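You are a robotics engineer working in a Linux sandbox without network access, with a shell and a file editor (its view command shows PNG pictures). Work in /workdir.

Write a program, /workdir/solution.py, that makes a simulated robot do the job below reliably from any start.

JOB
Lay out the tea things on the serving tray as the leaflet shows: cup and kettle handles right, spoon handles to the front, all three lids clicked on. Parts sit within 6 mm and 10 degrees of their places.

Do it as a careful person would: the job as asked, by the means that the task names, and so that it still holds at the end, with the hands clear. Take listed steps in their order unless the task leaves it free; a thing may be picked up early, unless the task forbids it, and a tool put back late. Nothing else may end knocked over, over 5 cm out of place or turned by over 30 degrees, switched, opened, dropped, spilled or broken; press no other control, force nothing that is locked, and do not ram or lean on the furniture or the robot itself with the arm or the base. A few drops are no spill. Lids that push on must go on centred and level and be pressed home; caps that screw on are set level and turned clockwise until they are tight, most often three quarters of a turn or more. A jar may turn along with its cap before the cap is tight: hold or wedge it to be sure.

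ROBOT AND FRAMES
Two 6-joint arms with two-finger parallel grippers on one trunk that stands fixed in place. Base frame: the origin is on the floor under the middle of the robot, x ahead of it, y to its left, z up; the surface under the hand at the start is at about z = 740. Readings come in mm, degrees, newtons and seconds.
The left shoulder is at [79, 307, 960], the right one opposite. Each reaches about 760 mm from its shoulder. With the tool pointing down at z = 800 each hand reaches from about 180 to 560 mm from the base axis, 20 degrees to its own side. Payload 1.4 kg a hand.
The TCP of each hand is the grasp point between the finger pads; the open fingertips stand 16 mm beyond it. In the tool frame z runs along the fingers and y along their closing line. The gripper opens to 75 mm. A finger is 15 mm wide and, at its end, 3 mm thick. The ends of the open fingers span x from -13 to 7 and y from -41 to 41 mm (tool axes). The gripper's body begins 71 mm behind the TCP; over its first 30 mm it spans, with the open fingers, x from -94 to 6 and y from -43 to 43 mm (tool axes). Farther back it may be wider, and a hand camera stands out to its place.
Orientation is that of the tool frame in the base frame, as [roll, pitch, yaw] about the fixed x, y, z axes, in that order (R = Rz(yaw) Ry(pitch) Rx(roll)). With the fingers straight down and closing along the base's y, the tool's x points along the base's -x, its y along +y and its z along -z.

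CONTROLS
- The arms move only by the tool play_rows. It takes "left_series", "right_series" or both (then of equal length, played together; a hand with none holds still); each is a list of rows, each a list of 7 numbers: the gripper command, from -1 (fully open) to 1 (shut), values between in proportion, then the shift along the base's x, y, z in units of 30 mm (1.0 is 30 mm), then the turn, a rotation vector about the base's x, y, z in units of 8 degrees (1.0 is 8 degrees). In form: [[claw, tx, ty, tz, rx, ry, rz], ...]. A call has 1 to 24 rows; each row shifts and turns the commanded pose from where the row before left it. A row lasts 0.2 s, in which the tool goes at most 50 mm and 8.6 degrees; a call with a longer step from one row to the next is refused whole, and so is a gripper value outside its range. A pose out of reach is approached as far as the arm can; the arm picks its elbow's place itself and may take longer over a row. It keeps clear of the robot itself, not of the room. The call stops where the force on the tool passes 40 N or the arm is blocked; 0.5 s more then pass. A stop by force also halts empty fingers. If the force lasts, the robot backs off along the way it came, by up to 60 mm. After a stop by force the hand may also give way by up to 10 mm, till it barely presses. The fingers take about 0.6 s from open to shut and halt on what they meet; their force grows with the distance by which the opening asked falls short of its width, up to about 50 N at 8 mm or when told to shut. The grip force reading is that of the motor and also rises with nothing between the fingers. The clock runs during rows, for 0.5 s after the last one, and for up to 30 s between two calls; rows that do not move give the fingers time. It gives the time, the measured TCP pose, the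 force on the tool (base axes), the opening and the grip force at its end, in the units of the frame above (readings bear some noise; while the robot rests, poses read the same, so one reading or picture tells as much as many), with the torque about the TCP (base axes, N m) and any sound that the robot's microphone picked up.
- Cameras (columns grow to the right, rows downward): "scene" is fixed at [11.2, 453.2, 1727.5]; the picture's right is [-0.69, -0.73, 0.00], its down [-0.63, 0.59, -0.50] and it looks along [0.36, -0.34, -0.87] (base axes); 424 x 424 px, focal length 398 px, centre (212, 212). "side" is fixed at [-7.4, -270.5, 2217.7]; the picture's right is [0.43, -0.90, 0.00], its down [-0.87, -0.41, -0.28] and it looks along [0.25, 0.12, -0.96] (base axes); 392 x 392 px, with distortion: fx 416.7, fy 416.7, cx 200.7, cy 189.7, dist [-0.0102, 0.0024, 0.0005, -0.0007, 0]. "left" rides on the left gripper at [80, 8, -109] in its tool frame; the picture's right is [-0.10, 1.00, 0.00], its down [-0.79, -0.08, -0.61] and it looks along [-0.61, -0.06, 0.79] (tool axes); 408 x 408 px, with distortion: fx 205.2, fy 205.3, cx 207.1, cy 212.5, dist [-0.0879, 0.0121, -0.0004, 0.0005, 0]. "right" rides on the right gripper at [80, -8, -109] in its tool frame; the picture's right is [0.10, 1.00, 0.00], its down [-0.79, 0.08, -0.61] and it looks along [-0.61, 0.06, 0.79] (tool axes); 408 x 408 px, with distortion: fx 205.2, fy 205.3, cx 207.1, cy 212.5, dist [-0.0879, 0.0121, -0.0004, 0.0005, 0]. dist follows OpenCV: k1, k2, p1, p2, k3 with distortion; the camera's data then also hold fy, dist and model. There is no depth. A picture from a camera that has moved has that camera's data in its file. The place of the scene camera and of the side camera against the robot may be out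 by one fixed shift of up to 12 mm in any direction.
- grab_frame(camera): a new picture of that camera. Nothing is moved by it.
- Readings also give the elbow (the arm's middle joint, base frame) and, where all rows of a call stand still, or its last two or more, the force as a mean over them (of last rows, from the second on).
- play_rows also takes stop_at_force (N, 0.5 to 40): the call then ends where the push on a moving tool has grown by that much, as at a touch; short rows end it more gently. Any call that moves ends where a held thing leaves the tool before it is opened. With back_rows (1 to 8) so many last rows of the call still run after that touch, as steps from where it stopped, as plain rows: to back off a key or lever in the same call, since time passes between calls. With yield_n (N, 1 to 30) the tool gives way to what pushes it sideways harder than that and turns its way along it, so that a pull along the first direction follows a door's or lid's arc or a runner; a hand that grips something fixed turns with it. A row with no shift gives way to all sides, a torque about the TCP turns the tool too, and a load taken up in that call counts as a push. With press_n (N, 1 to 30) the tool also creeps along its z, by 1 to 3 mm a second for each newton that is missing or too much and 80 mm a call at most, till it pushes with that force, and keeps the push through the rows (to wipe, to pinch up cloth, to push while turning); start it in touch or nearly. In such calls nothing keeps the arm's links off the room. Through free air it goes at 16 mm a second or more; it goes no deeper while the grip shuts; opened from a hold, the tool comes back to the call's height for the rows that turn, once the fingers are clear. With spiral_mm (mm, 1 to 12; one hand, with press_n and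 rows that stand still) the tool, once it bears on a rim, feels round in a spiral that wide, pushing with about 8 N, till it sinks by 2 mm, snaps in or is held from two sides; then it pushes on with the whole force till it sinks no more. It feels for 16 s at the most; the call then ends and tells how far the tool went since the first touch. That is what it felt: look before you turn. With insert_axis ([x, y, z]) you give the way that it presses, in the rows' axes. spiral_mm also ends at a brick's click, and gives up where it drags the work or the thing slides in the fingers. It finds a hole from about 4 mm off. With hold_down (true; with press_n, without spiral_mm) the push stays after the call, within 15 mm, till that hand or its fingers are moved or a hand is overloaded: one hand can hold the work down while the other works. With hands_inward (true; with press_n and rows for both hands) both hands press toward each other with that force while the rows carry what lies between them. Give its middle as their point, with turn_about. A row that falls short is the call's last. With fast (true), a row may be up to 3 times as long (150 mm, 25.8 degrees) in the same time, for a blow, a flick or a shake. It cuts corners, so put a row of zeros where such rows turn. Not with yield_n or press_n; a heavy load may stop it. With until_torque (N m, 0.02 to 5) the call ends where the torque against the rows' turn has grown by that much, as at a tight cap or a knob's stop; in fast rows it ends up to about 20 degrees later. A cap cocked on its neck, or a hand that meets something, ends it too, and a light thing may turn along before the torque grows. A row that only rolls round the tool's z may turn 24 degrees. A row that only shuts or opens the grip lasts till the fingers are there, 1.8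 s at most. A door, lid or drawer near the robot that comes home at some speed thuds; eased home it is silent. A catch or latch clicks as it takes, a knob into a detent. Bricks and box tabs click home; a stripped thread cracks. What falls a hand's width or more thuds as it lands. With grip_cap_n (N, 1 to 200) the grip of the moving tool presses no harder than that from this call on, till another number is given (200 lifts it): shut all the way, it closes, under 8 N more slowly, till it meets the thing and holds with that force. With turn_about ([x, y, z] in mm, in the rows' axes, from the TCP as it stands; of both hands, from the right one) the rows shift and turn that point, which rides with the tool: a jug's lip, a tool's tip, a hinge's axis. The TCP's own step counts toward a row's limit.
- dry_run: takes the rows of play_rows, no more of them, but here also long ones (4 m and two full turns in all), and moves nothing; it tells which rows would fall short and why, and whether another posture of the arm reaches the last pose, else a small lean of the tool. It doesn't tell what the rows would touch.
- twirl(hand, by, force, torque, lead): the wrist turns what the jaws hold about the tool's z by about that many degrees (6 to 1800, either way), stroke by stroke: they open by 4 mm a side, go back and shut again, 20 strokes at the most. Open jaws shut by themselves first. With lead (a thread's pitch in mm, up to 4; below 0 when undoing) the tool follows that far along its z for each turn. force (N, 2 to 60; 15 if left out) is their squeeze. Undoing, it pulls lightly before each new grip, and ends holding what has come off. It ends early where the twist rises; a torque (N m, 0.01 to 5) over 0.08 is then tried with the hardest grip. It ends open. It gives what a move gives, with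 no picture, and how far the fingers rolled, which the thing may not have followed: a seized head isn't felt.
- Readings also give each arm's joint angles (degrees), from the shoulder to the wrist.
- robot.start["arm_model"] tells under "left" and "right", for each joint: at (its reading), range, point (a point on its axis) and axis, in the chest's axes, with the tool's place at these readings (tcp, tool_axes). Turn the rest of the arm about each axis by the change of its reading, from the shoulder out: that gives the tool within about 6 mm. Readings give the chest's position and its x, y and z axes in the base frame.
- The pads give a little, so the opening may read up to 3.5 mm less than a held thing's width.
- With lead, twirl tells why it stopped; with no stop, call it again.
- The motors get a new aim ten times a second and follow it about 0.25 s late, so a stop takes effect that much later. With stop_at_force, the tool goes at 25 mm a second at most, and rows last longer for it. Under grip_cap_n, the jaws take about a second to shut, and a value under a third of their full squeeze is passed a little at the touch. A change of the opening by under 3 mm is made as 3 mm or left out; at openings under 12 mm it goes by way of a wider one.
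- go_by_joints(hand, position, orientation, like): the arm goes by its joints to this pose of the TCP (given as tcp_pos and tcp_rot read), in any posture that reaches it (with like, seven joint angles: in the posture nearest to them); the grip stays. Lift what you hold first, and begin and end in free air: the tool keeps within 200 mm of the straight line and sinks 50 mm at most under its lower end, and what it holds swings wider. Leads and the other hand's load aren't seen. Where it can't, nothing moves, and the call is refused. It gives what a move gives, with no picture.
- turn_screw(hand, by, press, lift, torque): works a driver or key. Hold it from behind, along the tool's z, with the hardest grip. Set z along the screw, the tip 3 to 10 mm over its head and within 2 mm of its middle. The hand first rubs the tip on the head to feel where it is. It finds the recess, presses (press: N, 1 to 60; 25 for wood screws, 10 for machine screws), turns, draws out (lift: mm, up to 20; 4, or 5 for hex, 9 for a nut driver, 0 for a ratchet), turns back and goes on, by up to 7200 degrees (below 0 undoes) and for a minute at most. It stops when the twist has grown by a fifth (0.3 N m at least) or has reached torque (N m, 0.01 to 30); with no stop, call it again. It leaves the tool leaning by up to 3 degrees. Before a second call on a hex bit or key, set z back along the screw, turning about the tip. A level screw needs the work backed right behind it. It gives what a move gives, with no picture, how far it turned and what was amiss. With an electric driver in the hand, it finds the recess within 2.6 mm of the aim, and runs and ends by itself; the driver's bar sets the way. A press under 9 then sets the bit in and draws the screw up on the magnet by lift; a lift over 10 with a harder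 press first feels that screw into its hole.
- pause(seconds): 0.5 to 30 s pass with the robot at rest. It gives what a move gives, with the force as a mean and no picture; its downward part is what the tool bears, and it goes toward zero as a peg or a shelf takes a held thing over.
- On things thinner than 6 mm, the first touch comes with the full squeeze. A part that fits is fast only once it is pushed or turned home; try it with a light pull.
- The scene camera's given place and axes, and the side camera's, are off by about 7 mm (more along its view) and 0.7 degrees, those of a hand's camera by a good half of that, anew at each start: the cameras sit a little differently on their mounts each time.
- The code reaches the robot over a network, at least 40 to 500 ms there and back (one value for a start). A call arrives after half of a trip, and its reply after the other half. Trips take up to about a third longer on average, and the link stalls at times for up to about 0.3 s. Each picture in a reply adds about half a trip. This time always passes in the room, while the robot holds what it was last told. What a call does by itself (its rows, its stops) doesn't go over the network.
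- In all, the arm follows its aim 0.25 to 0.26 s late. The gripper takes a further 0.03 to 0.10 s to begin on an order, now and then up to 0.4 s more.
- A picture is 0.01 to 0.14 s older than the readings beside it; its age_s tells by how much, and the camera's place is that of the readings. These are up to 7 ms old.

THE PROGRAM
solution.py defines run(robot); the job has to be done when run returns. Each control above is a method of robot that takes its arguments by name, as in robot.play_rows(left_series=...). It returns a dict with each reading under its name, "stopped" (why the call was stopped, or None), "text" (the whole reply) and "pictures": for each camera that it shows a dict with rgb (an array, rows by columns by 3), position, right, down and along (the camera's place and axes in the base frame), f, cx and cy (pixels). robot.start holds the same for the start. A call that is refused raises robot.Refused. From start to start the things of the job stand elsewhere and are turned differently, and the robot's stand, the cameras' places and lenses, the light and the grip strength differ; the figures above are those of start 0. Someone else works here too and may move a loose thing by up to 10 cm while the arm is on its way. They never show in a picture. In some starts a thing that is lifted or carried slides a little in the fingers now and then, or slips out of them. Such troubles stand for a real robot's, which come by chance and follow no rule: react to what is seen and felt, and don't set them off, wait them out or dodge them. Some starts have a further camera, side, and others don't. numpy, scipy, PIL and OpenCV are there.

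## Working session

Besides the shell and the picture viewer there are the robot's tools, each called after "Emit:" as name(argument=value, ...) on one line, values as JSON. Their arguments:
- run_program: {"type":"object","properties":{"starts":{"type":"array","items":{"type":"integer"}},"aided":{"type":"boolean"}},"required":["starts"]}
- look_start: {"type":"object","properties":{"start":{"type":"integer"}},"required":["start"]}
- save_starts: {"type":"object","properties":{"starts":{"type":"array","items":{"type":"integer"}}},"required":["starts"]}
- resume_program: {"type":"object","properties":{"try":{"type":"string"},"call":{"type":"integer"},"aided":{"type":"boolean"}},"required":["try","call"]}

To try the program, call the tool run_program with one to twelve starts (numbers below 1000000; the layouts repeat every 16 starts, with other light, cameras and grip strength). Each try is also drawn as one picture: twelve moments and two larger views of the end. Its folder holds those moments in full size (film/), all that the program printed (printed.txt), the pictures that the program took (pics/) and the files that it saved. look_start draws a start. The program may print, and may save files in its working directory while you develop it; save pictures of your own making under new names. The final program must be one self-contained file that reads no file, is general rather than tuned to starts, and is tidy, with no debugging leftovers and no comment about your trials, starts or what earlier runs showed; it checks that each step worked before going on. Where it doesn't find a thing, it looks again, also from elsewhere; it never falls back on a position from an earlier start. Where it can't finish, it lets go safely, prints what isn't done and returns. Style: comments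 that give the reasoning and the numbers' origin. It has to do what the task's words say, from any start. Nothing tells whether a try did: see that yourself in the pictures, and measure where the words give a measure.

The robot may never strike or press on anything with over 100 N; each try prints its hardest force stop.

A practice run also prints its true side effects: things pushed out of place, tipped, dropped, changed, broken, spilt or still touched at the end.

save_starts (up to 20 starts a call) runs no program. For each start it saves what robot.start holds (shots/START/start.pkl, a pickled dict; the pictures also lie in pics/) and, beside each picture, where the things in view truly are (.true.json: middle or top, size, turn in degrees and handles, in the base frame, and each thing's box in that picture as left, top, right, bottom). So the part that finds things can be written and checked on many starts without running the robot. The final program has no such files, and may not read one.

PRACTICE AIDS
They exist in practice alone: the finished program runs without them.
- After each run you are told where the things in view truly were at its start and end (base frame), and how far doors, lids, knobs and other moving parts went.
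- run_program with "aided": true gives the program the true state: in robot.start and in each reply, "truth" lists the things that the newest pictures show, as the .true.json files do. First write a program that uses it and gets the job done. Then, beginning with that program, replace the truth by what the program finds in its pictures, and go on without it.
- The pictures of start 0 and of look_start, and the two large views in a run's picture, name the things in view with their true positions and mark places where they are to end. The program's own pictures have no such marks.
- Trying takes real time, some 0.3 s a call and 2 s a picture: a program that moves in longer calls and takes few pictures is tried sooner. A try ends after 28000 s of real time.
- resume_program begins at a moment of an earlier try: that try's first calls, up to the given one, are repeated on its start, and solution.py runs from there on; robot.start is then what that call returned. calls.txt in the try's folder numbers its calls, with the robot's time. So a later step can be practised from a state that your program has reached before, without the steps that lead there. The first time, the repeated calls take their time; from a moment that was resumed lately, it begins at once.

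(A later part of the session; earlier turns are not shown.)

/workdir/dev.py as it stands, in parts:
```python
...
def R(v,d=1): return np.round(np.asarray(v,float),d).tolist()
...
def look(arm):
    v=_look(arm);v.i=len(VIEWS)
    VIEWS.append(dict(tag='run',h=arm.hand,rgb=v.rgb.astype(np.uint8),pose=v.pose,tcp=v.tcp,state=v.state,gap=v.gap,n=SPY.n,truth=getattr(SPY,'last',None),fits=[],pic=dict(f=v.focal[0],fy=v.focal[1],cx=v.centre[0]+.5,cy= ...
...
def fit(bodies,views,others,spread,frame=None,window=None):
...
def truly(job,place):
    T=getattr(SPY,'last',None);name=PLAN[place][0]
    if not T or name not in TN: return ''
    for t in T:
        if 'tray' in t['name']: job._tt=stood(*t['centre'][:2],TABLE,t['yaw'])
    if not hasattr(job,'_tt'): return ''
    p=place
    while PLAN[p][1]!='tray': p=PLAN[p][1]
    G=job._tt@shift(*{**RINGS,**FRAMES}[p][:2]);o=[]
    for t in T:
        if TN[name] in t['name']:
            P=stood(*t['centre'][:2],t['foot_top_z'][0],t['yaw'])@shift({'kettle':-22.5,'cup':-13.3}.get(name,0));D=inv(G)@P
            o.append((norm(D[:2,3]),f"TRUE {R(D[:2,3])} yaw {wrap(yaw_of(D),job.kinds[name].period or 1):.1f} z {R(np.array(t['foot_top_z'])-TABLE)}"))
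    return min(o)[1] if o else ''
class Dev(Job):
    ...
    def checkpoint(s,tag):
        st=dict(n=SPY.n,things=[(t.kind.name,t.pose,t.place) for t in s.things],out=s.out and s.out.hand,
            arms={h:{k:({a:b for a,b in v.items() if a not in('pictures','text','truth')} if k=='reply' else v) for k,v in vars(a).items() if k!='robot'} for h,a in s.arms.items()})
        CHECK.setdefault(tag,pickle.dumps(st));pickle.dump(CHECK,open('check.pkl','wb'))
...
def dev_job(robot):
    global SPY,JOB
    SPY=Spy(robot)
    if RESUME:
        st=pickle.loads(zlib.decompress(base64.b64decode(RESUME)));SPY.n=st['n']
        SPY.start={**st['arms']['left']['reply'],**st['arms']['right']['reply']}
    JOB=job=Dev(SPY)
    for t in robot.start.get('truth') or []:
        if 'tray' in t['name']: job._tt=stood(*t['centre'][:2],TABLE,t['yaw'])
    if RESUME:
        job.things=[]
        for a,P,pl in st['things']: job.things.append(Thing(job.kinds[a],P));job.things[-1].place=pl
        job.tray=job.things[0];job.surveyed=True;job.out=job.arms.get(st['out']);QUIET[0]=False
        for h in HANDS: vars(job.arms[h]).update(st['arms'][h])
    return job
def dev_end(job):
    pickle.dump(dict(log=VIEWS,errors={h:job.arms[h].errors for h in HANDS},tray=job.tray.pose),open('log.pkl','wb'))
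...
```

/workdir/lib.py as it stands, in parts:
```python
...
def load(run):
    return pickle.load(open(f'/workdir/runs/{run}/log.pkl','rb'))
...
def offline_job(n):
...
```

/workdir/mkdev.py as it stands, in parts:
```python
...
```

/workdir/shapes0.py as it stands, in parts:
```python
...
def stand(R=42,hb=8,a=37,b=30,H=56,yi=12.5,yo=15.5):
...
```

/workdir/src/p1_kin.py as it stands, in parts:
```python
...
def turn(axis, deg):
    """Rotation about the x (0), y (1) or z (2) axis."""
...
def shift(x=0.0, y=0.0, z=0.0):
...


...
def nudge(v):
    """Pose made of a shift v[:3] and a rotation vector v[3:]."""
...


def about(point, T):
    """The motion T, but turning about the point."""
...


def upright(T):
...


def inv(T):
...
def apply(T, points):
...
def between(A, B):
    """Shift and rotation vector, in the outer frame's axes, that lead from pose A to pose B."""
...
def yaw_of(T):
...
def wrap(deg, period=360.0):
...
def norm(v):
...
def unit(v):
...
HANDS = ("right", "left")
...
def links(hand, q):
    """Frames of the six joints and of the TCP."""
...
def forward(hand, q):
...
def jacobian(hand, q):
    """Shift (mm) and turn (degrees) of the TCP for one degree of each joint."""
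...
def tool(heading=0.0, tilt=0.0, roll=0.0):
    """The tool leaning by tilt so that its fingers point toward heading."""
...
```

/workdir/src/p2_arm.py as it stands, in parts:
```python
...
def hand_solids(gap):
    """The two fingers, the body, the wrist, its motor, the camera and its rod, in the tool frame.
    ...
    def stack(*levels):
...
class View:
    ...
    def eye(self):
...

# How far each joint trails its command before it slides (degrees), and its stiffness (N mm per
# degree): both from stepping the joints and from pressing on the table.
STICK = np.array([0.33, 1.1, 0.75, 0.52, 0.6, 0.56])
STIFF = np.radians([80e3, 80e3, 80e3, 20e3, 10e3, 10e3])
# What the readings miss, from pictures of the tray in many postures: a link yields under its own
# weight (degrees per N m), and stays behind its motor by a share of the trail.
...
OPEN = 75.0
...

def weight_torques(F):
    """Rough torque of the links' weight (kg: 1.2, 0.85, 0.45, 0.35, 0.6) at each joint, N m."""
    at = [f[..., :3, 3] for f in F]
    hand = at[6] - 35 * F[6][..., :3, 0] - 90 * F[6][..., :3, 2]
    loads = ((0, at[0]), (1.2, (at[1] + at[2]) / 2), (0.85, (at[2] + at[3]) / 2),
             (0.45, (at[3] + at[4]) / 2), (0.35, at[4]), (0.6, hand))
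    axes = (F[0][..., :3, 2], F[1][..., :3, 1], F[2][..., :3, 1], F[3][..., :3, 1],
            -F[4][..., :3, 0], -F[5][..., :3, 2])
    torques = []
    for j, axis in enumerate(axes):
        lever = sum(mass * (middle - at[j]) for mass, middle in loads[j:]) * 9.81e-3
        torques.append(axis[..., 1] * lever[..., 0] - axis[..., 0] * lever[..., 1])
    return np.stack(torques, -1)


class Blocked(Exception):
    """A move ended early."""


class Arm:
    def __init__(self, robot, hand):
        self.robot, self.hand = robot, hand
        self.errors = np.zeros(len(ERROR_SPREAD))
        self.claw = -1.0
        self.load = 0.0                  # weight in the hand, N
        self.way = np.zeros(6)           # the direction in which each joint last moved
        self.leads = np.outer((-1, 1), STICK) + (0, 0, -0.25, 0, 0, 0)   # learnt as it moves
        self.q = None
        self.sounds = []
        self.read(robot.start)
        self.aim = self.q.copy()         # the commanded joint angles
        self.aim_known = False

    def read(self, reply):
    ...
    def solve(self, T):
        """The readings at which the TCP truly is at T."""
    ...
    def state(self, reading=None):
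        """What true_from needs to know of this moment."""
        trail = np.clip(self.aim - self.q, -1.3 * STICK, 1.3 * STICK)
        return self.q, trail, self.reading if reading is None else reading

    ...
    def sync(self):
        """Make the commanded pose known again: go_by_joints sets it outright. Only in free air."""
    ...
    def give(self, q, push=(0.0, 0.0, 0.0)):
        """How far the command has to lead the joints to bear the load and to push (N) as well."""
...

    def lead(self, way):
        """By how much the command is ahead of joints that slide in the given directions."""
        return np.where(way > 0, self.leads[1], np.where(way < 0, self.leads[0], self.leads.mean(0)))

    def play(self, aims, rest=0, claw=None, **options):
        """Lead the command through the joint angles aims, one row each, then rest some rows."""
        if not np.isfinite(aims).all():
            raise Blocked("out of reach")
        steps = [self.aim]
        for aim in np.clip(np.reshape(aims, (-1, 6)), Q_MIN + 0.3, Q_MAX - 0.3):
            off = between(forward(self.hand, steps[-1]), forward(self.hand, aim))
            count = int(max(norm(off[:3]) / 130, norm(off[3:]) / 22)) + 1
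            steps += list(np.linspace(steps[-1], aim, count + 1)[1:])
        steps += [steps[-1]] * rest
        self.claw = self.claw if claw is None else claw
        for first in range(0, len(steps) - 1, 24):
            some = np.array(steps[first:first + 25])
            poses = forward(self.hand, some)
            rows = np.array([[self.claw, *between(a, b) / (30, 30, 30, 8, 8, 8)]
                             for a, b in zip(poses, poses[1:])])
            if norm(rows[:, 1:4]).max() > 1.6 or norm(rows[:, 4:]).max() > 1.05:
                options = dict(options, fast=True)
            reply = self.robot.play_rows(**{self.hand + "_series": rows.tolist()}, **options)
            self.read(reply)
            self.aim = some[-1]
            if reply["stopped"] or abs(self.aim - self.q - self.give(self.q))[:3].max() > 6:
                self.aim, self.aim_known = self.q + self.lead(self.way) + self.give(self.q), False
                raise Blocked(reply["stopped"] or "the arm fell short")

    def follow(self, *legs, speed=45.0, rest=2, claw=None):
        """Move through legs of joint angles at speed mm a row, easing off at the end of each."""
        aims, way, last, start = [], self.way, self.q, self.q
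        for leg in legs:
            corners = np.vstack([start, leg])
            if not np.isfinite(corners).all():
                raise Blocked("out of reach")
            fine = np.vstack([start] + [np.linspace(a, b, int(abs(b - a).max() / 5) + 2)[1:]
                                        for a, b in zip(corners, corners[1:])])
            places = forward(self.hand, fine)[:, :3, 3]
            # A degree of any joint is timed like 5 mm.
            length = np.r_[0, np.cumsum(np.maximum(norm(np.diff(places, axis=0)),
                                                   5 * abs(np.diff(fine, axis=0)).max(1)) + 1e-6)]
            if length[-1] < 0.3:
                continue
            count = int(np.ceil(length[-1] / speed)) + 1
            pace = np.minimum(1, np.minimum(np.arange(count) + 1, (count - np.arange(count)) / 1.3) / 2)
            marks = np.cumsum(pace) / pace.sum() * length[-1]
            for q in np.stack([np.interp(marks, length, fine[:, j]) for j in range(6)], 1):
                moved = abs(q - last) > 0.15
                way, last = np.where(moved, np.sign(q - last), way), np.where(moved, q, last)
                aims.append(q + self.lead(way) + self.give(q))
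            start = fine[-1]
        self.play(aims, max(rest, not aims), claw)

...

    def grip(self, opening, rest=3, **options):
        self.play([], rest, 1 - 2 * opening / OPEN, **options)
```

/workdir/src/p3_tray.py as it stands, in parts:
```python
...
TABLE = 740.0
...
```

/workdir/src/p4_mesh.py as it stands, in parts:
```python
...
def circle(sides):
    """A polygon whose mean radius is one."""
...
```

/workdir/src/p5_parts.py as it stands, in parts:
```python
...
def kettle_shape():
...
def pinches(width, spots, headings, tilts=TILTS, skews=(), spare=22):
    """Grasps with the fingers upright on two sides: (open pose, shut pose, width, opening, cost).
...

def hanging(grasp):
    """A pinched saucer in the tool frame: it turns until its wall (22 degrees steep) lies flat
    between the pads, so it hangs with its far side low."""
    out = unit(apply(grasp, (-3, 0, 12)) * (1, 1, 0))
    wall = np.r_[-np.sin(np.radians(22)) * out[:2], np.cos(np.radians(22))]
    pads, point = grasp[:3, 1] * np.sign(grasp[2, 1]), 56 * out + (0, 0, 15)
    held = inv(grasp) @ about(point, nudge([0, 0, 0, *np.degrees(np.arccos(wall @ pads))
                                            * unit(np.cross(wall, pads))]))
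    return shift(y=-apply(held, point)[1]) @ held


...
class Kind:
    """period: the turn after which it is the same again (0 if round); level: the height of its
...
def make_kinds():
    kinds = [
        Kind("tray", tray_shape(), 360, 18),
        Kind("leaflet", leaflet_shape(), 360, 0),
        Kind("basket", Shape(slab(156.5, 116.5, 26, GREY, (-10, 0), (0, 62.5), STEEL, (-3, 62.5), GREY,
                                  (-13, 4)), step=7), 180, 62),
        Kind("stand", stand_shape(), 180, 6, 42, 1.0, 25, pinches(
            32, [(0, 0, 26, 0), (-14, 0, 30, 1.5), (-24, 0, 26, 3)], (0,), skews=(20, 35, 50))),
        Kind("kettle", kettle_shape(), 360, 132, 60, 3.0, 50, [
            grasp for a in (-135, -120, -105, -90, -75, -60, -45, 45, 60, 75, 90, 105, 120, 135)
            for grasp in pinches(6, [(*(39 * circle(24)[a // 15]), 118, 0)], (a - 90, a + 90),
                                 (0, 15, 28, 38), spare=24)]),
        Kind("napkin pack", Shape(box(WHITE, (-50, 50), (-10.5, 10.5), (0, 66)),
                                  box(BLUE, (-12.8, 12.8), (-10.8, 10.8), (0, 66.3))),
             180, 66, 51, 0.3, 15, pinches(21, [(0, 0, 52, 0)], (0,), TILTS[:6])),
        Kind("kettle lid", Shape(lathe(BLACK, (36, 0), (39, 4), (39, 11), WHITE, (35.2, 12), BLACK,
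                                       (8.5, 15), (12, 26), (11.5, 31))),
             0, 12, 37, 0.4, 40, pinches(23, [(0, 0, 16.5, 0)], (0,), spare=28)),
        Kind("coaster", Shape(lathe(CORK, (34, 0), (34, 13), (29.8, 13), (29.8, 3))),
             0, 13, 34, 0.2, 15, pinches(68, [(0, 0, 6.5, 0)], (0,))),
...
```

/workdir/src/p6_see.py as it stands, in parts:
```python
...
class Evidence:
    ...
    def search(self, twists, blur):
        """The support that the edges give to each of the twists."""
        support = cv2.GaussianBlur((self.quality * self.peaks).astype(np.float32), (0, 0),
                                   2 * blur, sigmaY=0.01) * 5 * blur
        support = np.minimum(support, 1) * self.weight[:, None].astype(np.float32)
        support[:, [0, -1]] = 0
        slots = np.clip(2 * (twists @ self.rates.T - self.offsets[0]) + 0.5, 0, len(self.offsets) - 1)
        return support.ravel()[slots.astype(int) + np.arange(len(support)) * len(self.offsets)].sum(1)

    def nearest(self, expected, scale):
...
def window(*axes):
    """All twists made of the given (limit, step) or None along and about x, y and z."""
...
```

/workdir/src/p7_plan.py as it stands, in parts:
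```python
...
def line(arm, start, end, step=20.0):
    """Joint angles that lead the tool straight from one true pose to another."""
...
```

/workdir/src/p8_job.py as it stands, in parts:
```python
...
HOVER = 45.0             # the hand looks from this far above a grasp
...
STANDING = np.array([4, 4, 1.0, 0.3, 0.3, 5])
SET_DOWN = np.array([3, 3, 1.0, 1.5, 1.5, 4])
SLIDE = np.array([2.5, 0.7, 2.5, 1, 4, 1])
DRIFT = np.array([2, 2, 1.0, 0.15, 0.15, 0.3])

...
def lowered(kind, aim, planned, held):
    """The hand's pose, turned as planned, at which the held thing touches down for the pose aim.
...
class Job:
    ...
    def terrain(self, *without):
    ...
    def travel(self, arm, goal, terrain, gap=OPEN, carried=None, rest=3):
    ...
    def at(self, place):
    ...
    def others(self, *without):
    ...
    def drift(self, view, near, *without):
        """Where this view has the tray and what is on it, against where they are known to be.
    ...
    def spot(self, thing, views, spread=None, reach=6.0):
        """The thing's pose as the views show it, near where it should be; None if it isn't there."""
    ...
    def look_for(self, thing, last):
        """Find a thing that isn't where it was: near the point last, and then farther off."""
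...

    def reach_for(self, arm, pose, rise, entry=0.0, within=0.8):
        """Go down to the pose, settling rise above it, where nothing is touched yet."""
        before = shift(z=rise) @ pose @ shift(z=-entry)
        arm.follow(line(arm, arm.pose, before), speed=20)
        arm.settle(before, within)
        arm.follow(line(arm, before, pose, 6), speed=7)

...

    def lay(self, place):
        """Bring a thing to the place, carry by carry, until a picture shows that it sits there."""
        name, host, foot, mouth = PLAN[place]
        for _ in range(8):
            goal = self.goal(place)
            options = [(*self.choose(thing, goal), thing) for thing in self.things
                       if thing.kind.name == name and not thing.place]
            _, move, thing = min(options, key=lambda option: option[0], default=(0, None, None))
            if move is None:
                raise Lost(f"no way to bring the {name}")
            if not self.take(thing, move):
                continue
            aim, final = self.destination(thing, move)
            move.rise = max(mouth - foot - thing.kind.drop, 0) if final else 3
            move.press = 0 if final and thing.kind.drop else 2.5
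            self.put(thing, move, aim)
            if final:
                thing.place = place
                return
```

```bash
cd /workdir && python3 - <<'E'
s=open('src/p2_arm.py').read()
s=s.replace('''# How far each joint trails its command before it slides (degrees), and its stiffness (N mm per
# degree): both from stepping the joints and from pressing on the table.
STICK = np.array([0.33, 1.1, 0.75, 0.52, 0.6, 0.56])
STIFF = np.radians([80e3, 80e3, 80e3, 20e3, 10e3, 10e3])
''','''# A joint that slides one way (+1 or -1) under a torque (N m) trails its command by so many degrees:
# way * (a + b * |torque|) + c * torque + d. Each row has a, b, c, d for one joint, from stepping it;
# the spreads are how much these differ from arm to arm.
TRAIL = np.array([[0.27, 0, 0, 0], [0.2, 0.13, 0, 0.1], [0.1, 0.15, 0, 0], [0.65, 0.1, -1.0, 0],
                  [0.5, 2.5, -0.5, 0], [0.55, 0, 0, 0]])
TRAIL_SPREAD = np.array([[0.1, 0, 0, 0.05], [0.2, 0.03, 0.04, 0.2], [0.2, 0.04, 0.06, 0.2],
                         [0.2, 0.2, 0.5, 0.2], [0.15, 0.8, 0.8, 0.1], [0.15, 0.8, 0.8, 0.1]])
STICK = np.array([0.43, 1.43, 0.98, 0.68, 0.78, 0.73])   # about the most that friction holds, degrees
STIFF = np.radians([80e3, 80e3, 80e3, 20e3, 10e3, 10e3])   # N mm per degree, from pressing on the table
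''')
s=s.replace("np.clip(self.aim - self.q, -1.3 * STICK, 1.3 * STICK)","np.clip(self.aim - self.q, -STICK, STICK)")
s=s.replace('''class Blocked(Exception):''','''class Friction:
    """Learns one joint's trail (a Gaussian process). Cases are rows of angle, way, torque and load."""

    def __init__(self, joint):
        self.mean, self.spread = TRAIL[joint], TRAIL_SPREAD[joint]
        self.cases, self.misses, self.weights = np.zeros((0, 4)), np.zeros(0), np.zeros(0)

    @staticmethod
    def terms(cases):
        _, way, torque, _ = cases.T
        return np.c_[way, way * abs(torque), torque, np.ones(len(cases))]

    def likeness(self, cases):
        """The gears add a ripple: about 0.17 degrees that last for 8, and 0.12 that last for 0.4."""
        apart = cases[:, None] - self.cases
        ripple = sum(size ** 2 * np.exp(-(apart[..., 0] / length) ** 2 / 2)
                     for size, length in ((0.17, 8), (0.12, 0.4)))
        same_load = apart[..., 3] == 0
        return (self.terms(cases) * self.spread ** 2 @ self.terms(self.cases).T
                + same_load * ((apart[..., 1] == 0) * ripple + (0.12 * cases[:, 3:]) ** 2))

    def learn(self, case, trail):
        self.cases = np.vstack([self.cases, case])[-90:]
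        self.misses = np.r_[self.misses, trail - self.terms(self.cases[-1:]) @ self.mean][-90:]
        # The older a case, the less it tells of the present posture.
        noise = 0.05 ** 2 + 0.2 ** 2 * (1 - 0.8 ** np.arange(len(self.misses))[::-1])
        self.weights = np.linalg.solve(self.likeness(self.cases) + np.diag(noise), self.misses)

    def trail(self, cases):
        return self.terms(cases) @ self.mean + self.likeness(cases) @ self.weights


class Blocked(Exception):''')
s=s.replace('''        self.leads = np.outer((-1, 1), STICK) + (0, 0, -0.25, 0, 0, 0)   # learnt as it moves
''','''        self.frictions = [Friction(joint) for joint in range(6)]
''')
a=s.index('    def lead(self, way)');b=s.index('    def play(')
s=s[:a]+'''    def cases(self, q, way):
        q = np.reshape(q, (-1, 6))
        F = links(self.hand, q)
        return np.stack(np.broadcast_arrays(q, way, weight_torques(F, self.load), self.load), -1)

    def commands(self, q, way):
        """The commands that bring the joints to the angles q as they slide the given ways."""
        cases = self.cases(q, way)
        trails = np.stack([f.trail(cases[:, j]) for j, f in enumerate(self.frictions)], 1)
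        return cases[..., 0] + trails + [self.give(row) for row in cases[..., 0]]

    def learn(self, way, beyond=0.0):
        """Note the trail of the joints that have just slid; those that stuck need more (beyond)."""
        trail = self.aim - self.q - self.give(self.q) + way * beyond
        for j in np.flatnonzero(way):
            self.frictions[j].learn(self.cases(self.q, way)[0, j], trail[j])

'''+s[b:]
s=s.replace("self.aim, self.aim_known = self.q + self.lead(self.way) + self.give(self.q), False","self.aim, self.aim_known = self.commands(self.q, self.way)[0], False")
s=s.replace('''def weight_torques(F):
    """Rough torque of the links' weight (kg: 1.2, 0.85, 0.45, 0.35, 0.6) at each joint, N m."""''','''def weight_torques(F, load=0.0):
    """Rough torque (N m) at each joint of the links' weight (in kg below) and of a load (N)."""''')
s=s.replace("(0.35, at[4]), (0.6, hand))","(0.35, at[4]), (0.6, hand), (load / 9.81, at[6]))")
a=s.index('    def follow(');b=s.index('    def grip(')
s=s[:a]+'''    def follow(self, *legs, speed=45.0, rest=2, claw=None, touch=False):
        """Move through legs of joint angles at speed mm a row, easing off at the end of each.

        A move that may end in touch with something tells nothing about the joints."""
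        path, start = [], self.q
        for leg in legs:
            corners = np.vstack([start, leg])
            if not np.isfinite(corners).all():
                raise Blocked("out of reach")
            fine = np.vstack([start] + [np.linspace(a, b, int(abs(b - a).max() / 5) + 2)[1:]
                                        for a, b in zip(corners, corners[1:])])
            places = forward(self.hand, fine)[:, :3, 3]
            # A degree of any joint is timed like 5 mm.
            length = np.r_[0, np.cumsum(np.maximum(norm(np.diff(places, axis=0)),
                                                   5 * abs(np.diff(fine, axis=0)).max(1)) + 1e-6)]
            if length[-1] < 0.3:
                continue
            count = int(np.ceil(length[-1] / speed)) + 1
            pace = np.minimum(1, np.minimum(np.arange(count) + 1, (count - np.arange(count)) / 1.3) / 2)
            marks = np.cumsum(pace) / pace.sum() * length[-1]
            path += list(np.stack([np.interp(marks, length, fine[:, j]) for j in range(6)], 1))
            start = fine[-1]
        if not path:
            return self.play([], max(rest, 1), claw)
        # A joint is led only once it has 0.15 degrees to go; till then it is left inside its slack.
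        ways, held, way, last, run = [], [], np.zeros(6), self.q, np.zeros(6)
        for q in path:
            step = np.where(abs(q - last) > 0.15, q - last, 0)
            run = np.where(step * run < 0, step, run + step)
            way, last = np.where(step != 0, np.sign(step), way), last + step
            ways.append(way)
            held.append(last)
        self.play(self.commands(held, ways), rest, claw)
        self.way = np.where(way != 0, way, self.way)
        if not touch:
            self.learn(way * (abs(run) > 0.7))

    def settle(self, T, within=0.8, point=(0, 0, 12), height=0.4, tries=6, touch=False):
        """Creep until a point of the tool is where the true pose T has it. Gives the miss, in mm.

        A joint sticks and then slips by some 0.15 degrees, so only those are moved that gain more
        than they scatter. A millimetre of height counts as height, a degree as 0.5 mm."""
        weights = np.array([1, 1, height, 0.5, 0.5, 0.5])
        for attempt in range(tries + 1):
            off = weights * between(self.pose @ shift(*point), T @ shift(*point))
            if norm(off) < within or attempt == tries:
                return norm(off)
            J = jacobian(self.hand, self.q)
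            J[:3] += np.radians(np.cross(J[3:].T, T[:3, :3] @ point)).T
            J, options = weights[:, None] * J, []
            for chosen in np.array(list(itertools.product((0, 1), repeat=6)))[1:]:
                A = J * chosen
                step = np.linalg.solve(A.T @ A + 0.02 * np.eye(6), A.T @ off)
                scatter = np.where(step * self.way > 0, 0.13, 0.2)
                options.append((np.square(off - J @ step).sum() + np.square(scatter * A).sum(), step))
            step, before = min(options, key=lambda option: option[0])[1], self.q
            self.play(self.commands(self.q + step, np.sign(step)), rest=1)
            if not touch:
                self.learn(np.sign(step), 0.12 * ((self.q - before) * np.sign(step) < 0.05))

'''+s[b:]
open('src/p2_arm.py','w').write(s)
E
cat > t49.py <<'E'
from lib import *
for r in ('016_start14','016_start3'):
    d=load(r);T=np.array([l[0] for l in d]);a0,q0,a,q,qi=[np.array([l[k] for l in d]) for k in range(1,6)]
    tau=weight_torques(links('right',q));dq=q-q0;F=[Friction(j) for j in range(6)];E={}
    for i in np.flatnonzero([t[:3] in('far','dow') for t in T]):
        for j in range(6):
            if abs(dq[i,j])>.25:
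                c=np.array([[q[i,j],np.sign(dq[i,j]),tau[i,j],0]]);E.setdefault(T[i],{}).setdefault(j,[]).append((a-q)[i,j]-F[j].trail(c)[0]);F[j].learn(c[0],(a-q)[i,j])
    for t in E: print(r[4:],t,{j+1:round(float(np.sqrt(np.mean(np.square(v)))),2) for j,v in sorted(E[t].items()) if len(v)>3})
E
OMP_NUM_THREADS=1 python3 t49.py
```

```text
start14 far {1: 0.19, 2: 0.31, 3: 0.49, 4: 0.32, 5: 0.17, 6: 0.2}
start14 down-25 {2: 0.67, 3: 0.27, 4: 0.31}
start14 down-35 {2: 0.18, 3: 0.25, 4: 0.28}
start14 down-41 {2: 0.15, 3: 0.17, 4: 0.22}
start14 down-45 {2: 0.16, 3: 0.15, 4: 0.21}
start3 far {1: 0.28, 2: 0.31, 3: 0.29, 4: 0.37, 5: 0.13, 6: 0.16}
start3 down-25 {2: 0.78, 3: 0.22, 4: 0.26}
start3 down-35 {2: 0.15, 3: 0.24, 4: 0.27}
start3 down-41 {2: 0.11, 3: 0.16, 4: 0.21}
start3 down-45 {2: 0.1, 3: 0.15, 4: 0.18}
```

```bash
cd /workdir && python3 - <<'E'
s=open('src/p2_arm.py').read()
s=s.replace("step = np.where(abs(q - last) > 0.15, q - last, 0)","step = np.where((abs(q - last) > 0.15) | ((q - last) * way > 0), q - last, 0)")
a=s.index('    def commands(');b=s.index('    def learn(self, way')
s=s[:a]+'''    def commands(self, q, way):
        """The commands that bring the joints to the angles q as they slide the given ways.

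        One that is to stay put (way 0) keeps most of its present trail, a little inside its slack."""
        def lead(cases):
            return [self.give(row) for row in cases[..., 0]] + np.stack(
                [friction.trail(cases[:, j]) for j, friction in enumerate(self.frictions)], 1)
        now = np.clip(self.aim - self.q - lead(self.cases(self.q, 0)), -0.6 * STICK, 0.6 * STICK)
        return q + lead(self.cases(q, way)) + 0.7 * now * np.equal(way, 0)

'''+s[b:]
open('src/p2_arm.py','w').write(s)

s=open('src/p6_see.py').read()
s=s.replace('''        slots = np.clip(2 * (twists @ self.rates.T - self.offsets[0]) + 0.5, 0, len(self.offsets) - 1)
        return support.ravel()[slots.astype(int) + np.arange(len(support)) * len(self.offsets)].sum(1)
''','''        sums, firsts = [], np.arange(len(support)) * len(self.offsets)
        for some in np.array_split(twists, len(twists) // 2000 + 1):
            slots = np.clip(2 * (some @ self.rates.T - self.offsets[0]) + 0.5, 0, len(self.offsets) - 1)
            sums.append(support.ravel()[slots.astype(int) + firsts].sum(1))
        return np.concatenate(sums)
''')
open('src/p6_see.py','w').write(s)

s=open('src/p5_parts.py').read()
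s=s.replace('''        Kind("kettle", kettle_shape(), 360, 132, 60, 3.0, 50, [
            grasp for a in (-135, -120, -105, -90, -75, -60, -45, 45, 60, 75, 90, 105, 120, 135)
            for grasp in pinches(6, [(*(39 * circle(24)[a // 15]), 118, 0)], (a - 90, a + 90),
                                 (0, 15, 28, 38), spare=24)]),''','''        Kind("kettle", kettle_shape(), 360, 132, 60, 3.0, 50, kettle_pinches()),''')
s=s.replace('''def hanging(grasp):''','''def kettle_pinches():
    """On its rim, between handle and spout, with the pads leaning inward as its wall does."""
    lean = about((38.7, 0, 129), turn(1, -7))
    return [(turn(2, a) @ lean @ T, turn(2, a) @ lean @ T, *rest)
            for a in (*range(-135, -44, 15), *range(45, 136, 15))
            for T, _, *rest in pinches(5, [(38.7, 0, 117, 0)], (-90, 90), (0, 15, 28, 38), spare=23)]


def hanging(grasp):''')
open('src/p5_parts.py','w').write(s)

s=open('src/p8_job.py').read()
a=s.index('    def reach_for(');b=s.index('    def lay(self')
s=s[:a]+'''    def reach_for(self, arm, pose, rise, point, entry=0.0):
        """Go down to the pose, settling on the way where nothing is touched yet: rise above it.

        The point of the tool is what has to go in exactly."""
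        before = shift(z=rise) @ pose @ shift(z=-entry)
        arm.follow(line(arm, arm.pose, shift(z=7) @ before), speed=20, rest=1)
        arm.follow(line(arm, shift(z=7) @ before, before), speed=7, rest=1)
        arm.settle(before, 0.9, point)
        arm.follow(line(arm, before, pose, 6), speed=7, rest=1, touch=True)

    def back_off(self, arm, entry=0.0):
        start = arm.pose
        out = shift(z=0.15 * entry) @ start @ shift(z=-entry)
        legs = [line(arm, start, out, 6)] if entry else []
        arm.follow(*legs, line(arm, out, shift(z=HOVER) @ out), speed=14, rest=3)

    def in_hand(self, thing, view, held, reach):
        """The held thing's pose in the tool frame, from a guess that is off by reach at most: along
        and about the level line in the pads, the closing line and the third axis, about upright."""
        across = view.tcp[:3, 1]
        level = unit(np.cross(across, (0, 0, 1)))
        frame = view.tcp @ shift(-3, 0, 8)
        frame[:3, :3] = np.c_[level, across, np.cross(level, across)]
        thing.pose, score, _ = fit(
            [(thing.kind.shape, view.tcp @ held)], [view], self.others(thing), np.multiply(reach, 0.6),
            frame, window(*zip(reach, (1.5, 1.5, 1.5, 3, 3, 3))))
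        return inv(view.tcp) @ thing.pose, score

    def take(self, thing, move):
        """Gives whether the thing is in the hand."""
        arm, kind = move.arm, thing.kind
        self.travel(arm, shift(z=HOVER) @ thing.pose @ move.open @ shift(z=-kind.entry),
                    self.terrain(), move.opening)
        pose = self.spot(thing, [arm.look()], STANDING)
        if pose is None:
            self.look_for(thing, thing.middle)
            return False
        thing.pose, thing.place = pose, None
        grasp = pose @ move.open
        tips = apply(grasp, hand_solids(move.opening)[0][0])[:, 2].min()
        self.reach_for(arm, grasp, 4 if kind.entry else pose[2, 3] + kind.shape.high[2] + 3 - tips,
                       (0, 0, 12), kind.entry)
        arm.settle(grasp, 1.6, height=1.0, tries=3, touch=True)
        held = inv(arm.pose) @ pose
        arm.grip(0, 6, grip_cap_n=kind.squeeze)
        if not max(move.width - 5, 1) < arm.gap < move.width * 1.5 + 10:
            arm.grip(move.opening)
            self.back_off(arm, kind.entry)
            return False
        arm.load = kind.weight
        self.back_off(arm)
        if kind.entry:
            move.held, move.score = self.in_hand(thing, arm.look(), hanging(inv(held)), (4.5, 1.5, 4.5, 6, 9, 6))
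            return True
        # The jaws have centred the thing, and have turned it some way into line with them.
        middle, skew = apply(move.shut, (-3, 0, 8)), wrap(yaw_of(move.open) - yaw_of(move.shut))
        held = shift(y=-apply(held, middle)[1]) @ held @ about(middle, turn(2, skew / 2))
        move.held, move.score = self.in_hand(thing, arm.look(), held, (3, 1.5, 3, 3, 6, 3 + abs(skew) / 2))
        move.shut, move.width = inv(move.held), max(move.width, arm.gap)
        return True

    def put(self, thing, move, aim):
        """Carry the held thing to the pose aim, and see where it has come to stand."""
        arm, kind = move.arm, thing.kind
        self.travel(arm, shift(z=move.rise + 22) @ lowered(kind, aim, aim @ move.shut, move.held),
                    self.terrain(thing), arm.gap, apply(move.held, kind.bulk))
        view = arm.look()
        held, score = self.in_hand(thing, view, move.held, (4.5, 1, 7.5, 1.5, 12, 1.5))
        aim = self.drift(view, aim, thing) @ aim
        planned = aim @ move.shut
        if not kind.entry:
            # Turn the hand so that the thing stands straight, however it has slid.
            lean = between(planned @ held, aim)[3:] * (1, 1, bool(kind.period))
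            planned = nudge([0, 0, 0, *lean]) @ planned
        pose = lowered(kind, aim, planned, held)
        self.reach_for(arm, shift(z=-move.press) @ pose, move.rise + move.press + 2.5, held[:3, 3])
        if (arm.pose @ held)[2, 3] > (pose @ held)[2, 3] + 2:
            arm.settle(pose, 1.6, held[:3, 3], 1.0, 2, touch=True)
        arm.load = 0.0
        self.let_go(move, kind, aim)
        view = arm.look()
        thing.pose = aim
        pose = self.spot(thing, [view], SET_DOWN)
        if pose is None:
            self.look_for(thing, thing.middle)
        else:
            thing.pose = pose
            thing.pose = inv(self.drift(view, aim, thing)) @ pose

    def let_go(self, move, kind, aim):
        arm = move.arm
        if kind.entry:
            # The saucer's far side is down already; its near side rides down on the lower finger.
            arm.follow(line(arm, arm.pose, aim @ move.shut, 4), speed=4,
                       claw=1 - 2 * move.release / OPEN, touch=True)
        else:
            arm.grip(move.release)
        self.back_off(arm, kind.entry)

'''+s[b:]
s=s.replace("move.press = 0 if final and thing.kind.drop else 2.5","move.press = 0 if final and thing.kind.drop else 0.7")
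s=s.replace("SLIDE = np.array([2.5, 0.7, 2.5, 1, 4, 1])\n","")
open('src/p8_job.py','w').write(s)
s=open('dev.py').read()
s=s.replace("{R(np.array(t['foot_top_z'])-TABLE)}","{R(np.array(t['foot_top_z'])-TABLE)} tilt {t.get('tilt',0)}")
s=s.replace("for k,v in vars(a).items() if k!='robot'}","for k,v in vars(a).items() if k not in('robot','frictions')}|dict(fr=[vars(f) for f in a.frictions])")
s=s.replace("for h in HANDS: vars(job.arms[h]).update(st['arms'][h])","""for h in HANDS:
            for f,v in zip(job.arms[h].frictions,st['arms'][h].pop('fr')): vars(f).update(v)
            vars(job.arms[h]).update(st['arms'][h])""")
open('dev.py','w').write(s)
E
python3 - <<'E'
import sys;sys.path.insert(0,'/workdir')
from lib import *
k=make_kinds()['kettle'];G=k.shuts[0,0];print(np.round(G,2), np.round(apply(G,[(-3,0,8),(-3,0,-92)]),1))
job,d,V=offline_job(14);a=job.arms['right'];a.sync();T=shift(380,0,900)@tool(10,10);a.follow(line(a,a.pose,T));print(a.settle(T))
E
python3 mkdev.py "places=stand,tea,sugar,kettle,sugar pack,tea pack,napkins,right saucer,left saucer,coaster,sweet,left spoon,right spoon,glass,left cup,right cup"
```

```text
[[ 7.1000e-01 -7.0000e-01 -9.0000e-02 -2.4900e+01]
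 [-7.1000e-01 -7.0000e-01 -9.0000e-02 -2.9140e+01]
 [-0.0000e+00  1.2000e-01 -9.9000e-01  1.3297e+02]
 [ 0.0000e+00  0.0000e+00  0.0000e+00  1.0000e+00]] [[-27.7 -27.7 125. ]
 [-19.1 -19.1 224.3]]
0.7169721879583714
```

Emit:
run_program(starts=[14], aided=true)

```text
start 14: the program ran to its end; ended at 689 s after 374 calls; force stops 0; side effects: wt spoon1 is still touched; picture: runs/017_start14/film.png
truly, at the start (base frame, mm): serving tray middle [307.0, 32.0, 749.0], turned -88.0 degrees; small guest kettle middle [507.0, 495.0, 810.0], turned -66.0 degrees; small fluted glass middle [329.0, 477.0, 790.0], turned -66.0 degrees; banded napkin pack middle [388.0, 383.0, 777.0], turned 24.0 degrees; rimmed cork coaster middle [337.0, -512.0, 746.0], turned 180.0 degrees; round napkin stand middle [616.0, -438.0, 768.0], turned 153.0 degrees; blue-rimmed saucer middle [202.0, -310.0, 748.0], turned -89.0 degrees; blue-banded cup middle [361.0, -272.0, 771.0], turned -149.0 degrees; black-handled spoon middle [508.0, 4.0, 745.0], turned 8.0 degrees; blue-rimmed saucer middle [214.0, -465.0, 748.0], turned -93.0 degrees; blue-banded cup middle [352.0, -399.0, 771.0], turned -176.0 degrees; black-handled spoon middle [561.0, 11.0, 745.0], turned -2.0 degrees; pink tea tub middle [492.0, -242.0, 760.0], turned -88.0 degrees; tea bag pack middle [618.0, -227.0, 757.0], turned 92.0 degrees; pink sugar tub middle [479.0, -321.0, 760.0], turned -97.0 degrees; sugar sachet pack middle [606.0, -317.0, 757.0], turned -110.0 degrees
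truly, at the end (base frame, mm): serving tray middle [307.0, 32.0, 749.0], turned -88.0 degrees; small guest kettle middle [381.0, -120.0, 812.0], turned -92.0 degrees; small fluted glass middle [329.0, 477.0, 790.0], turned -66.0 degrees; banded napkin pack middle [389.0, 197.0, 787.0], turned -87.0 degrees; rimmed cork coaster middle [217.0, -133.0, 752.0], turned -104.0 degrees; round napkin stand middle [390.0, 192.0, 774.0], turned -88.0 degrees; blue-rimmed saucer middle [180.0, -291.0, 748.0], turned -131.0 degrees; blue-banded cup middle [361.0, -272.0, 771.0], turned -149.0 degrees; black-handled spoon middle [508.0, 4.0, 745.0], turned 8.0 degrees; blue-rimmed saucer middle [221.0, 177.0, 755.0], turned -3.0 degrees; blue-banded cup middle [352.0, -399.0, 771.0], turned -176.0 degrees; black-handled spoon middle [551.0, 13.0, 804.0], turned -2.0 degrees; pink tea tub middle [393.0, 100.0, 766.0], turned -89.0 degrees; tea bag pack middle [390.0, 97.0, 767.0], turned 91.0 degrees; pink sugar tub middle [396.0, 24.0, 766.0], turned -88.0 degrees; sugar sachet pack middle [395.0, 24.0, 767.0], turned -88.0 degrees
FAILED right saucer Lost('the saucer is nowhere to be seen')
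FAILED left spoon Blocked('the arm fell short')
cpu 49
```

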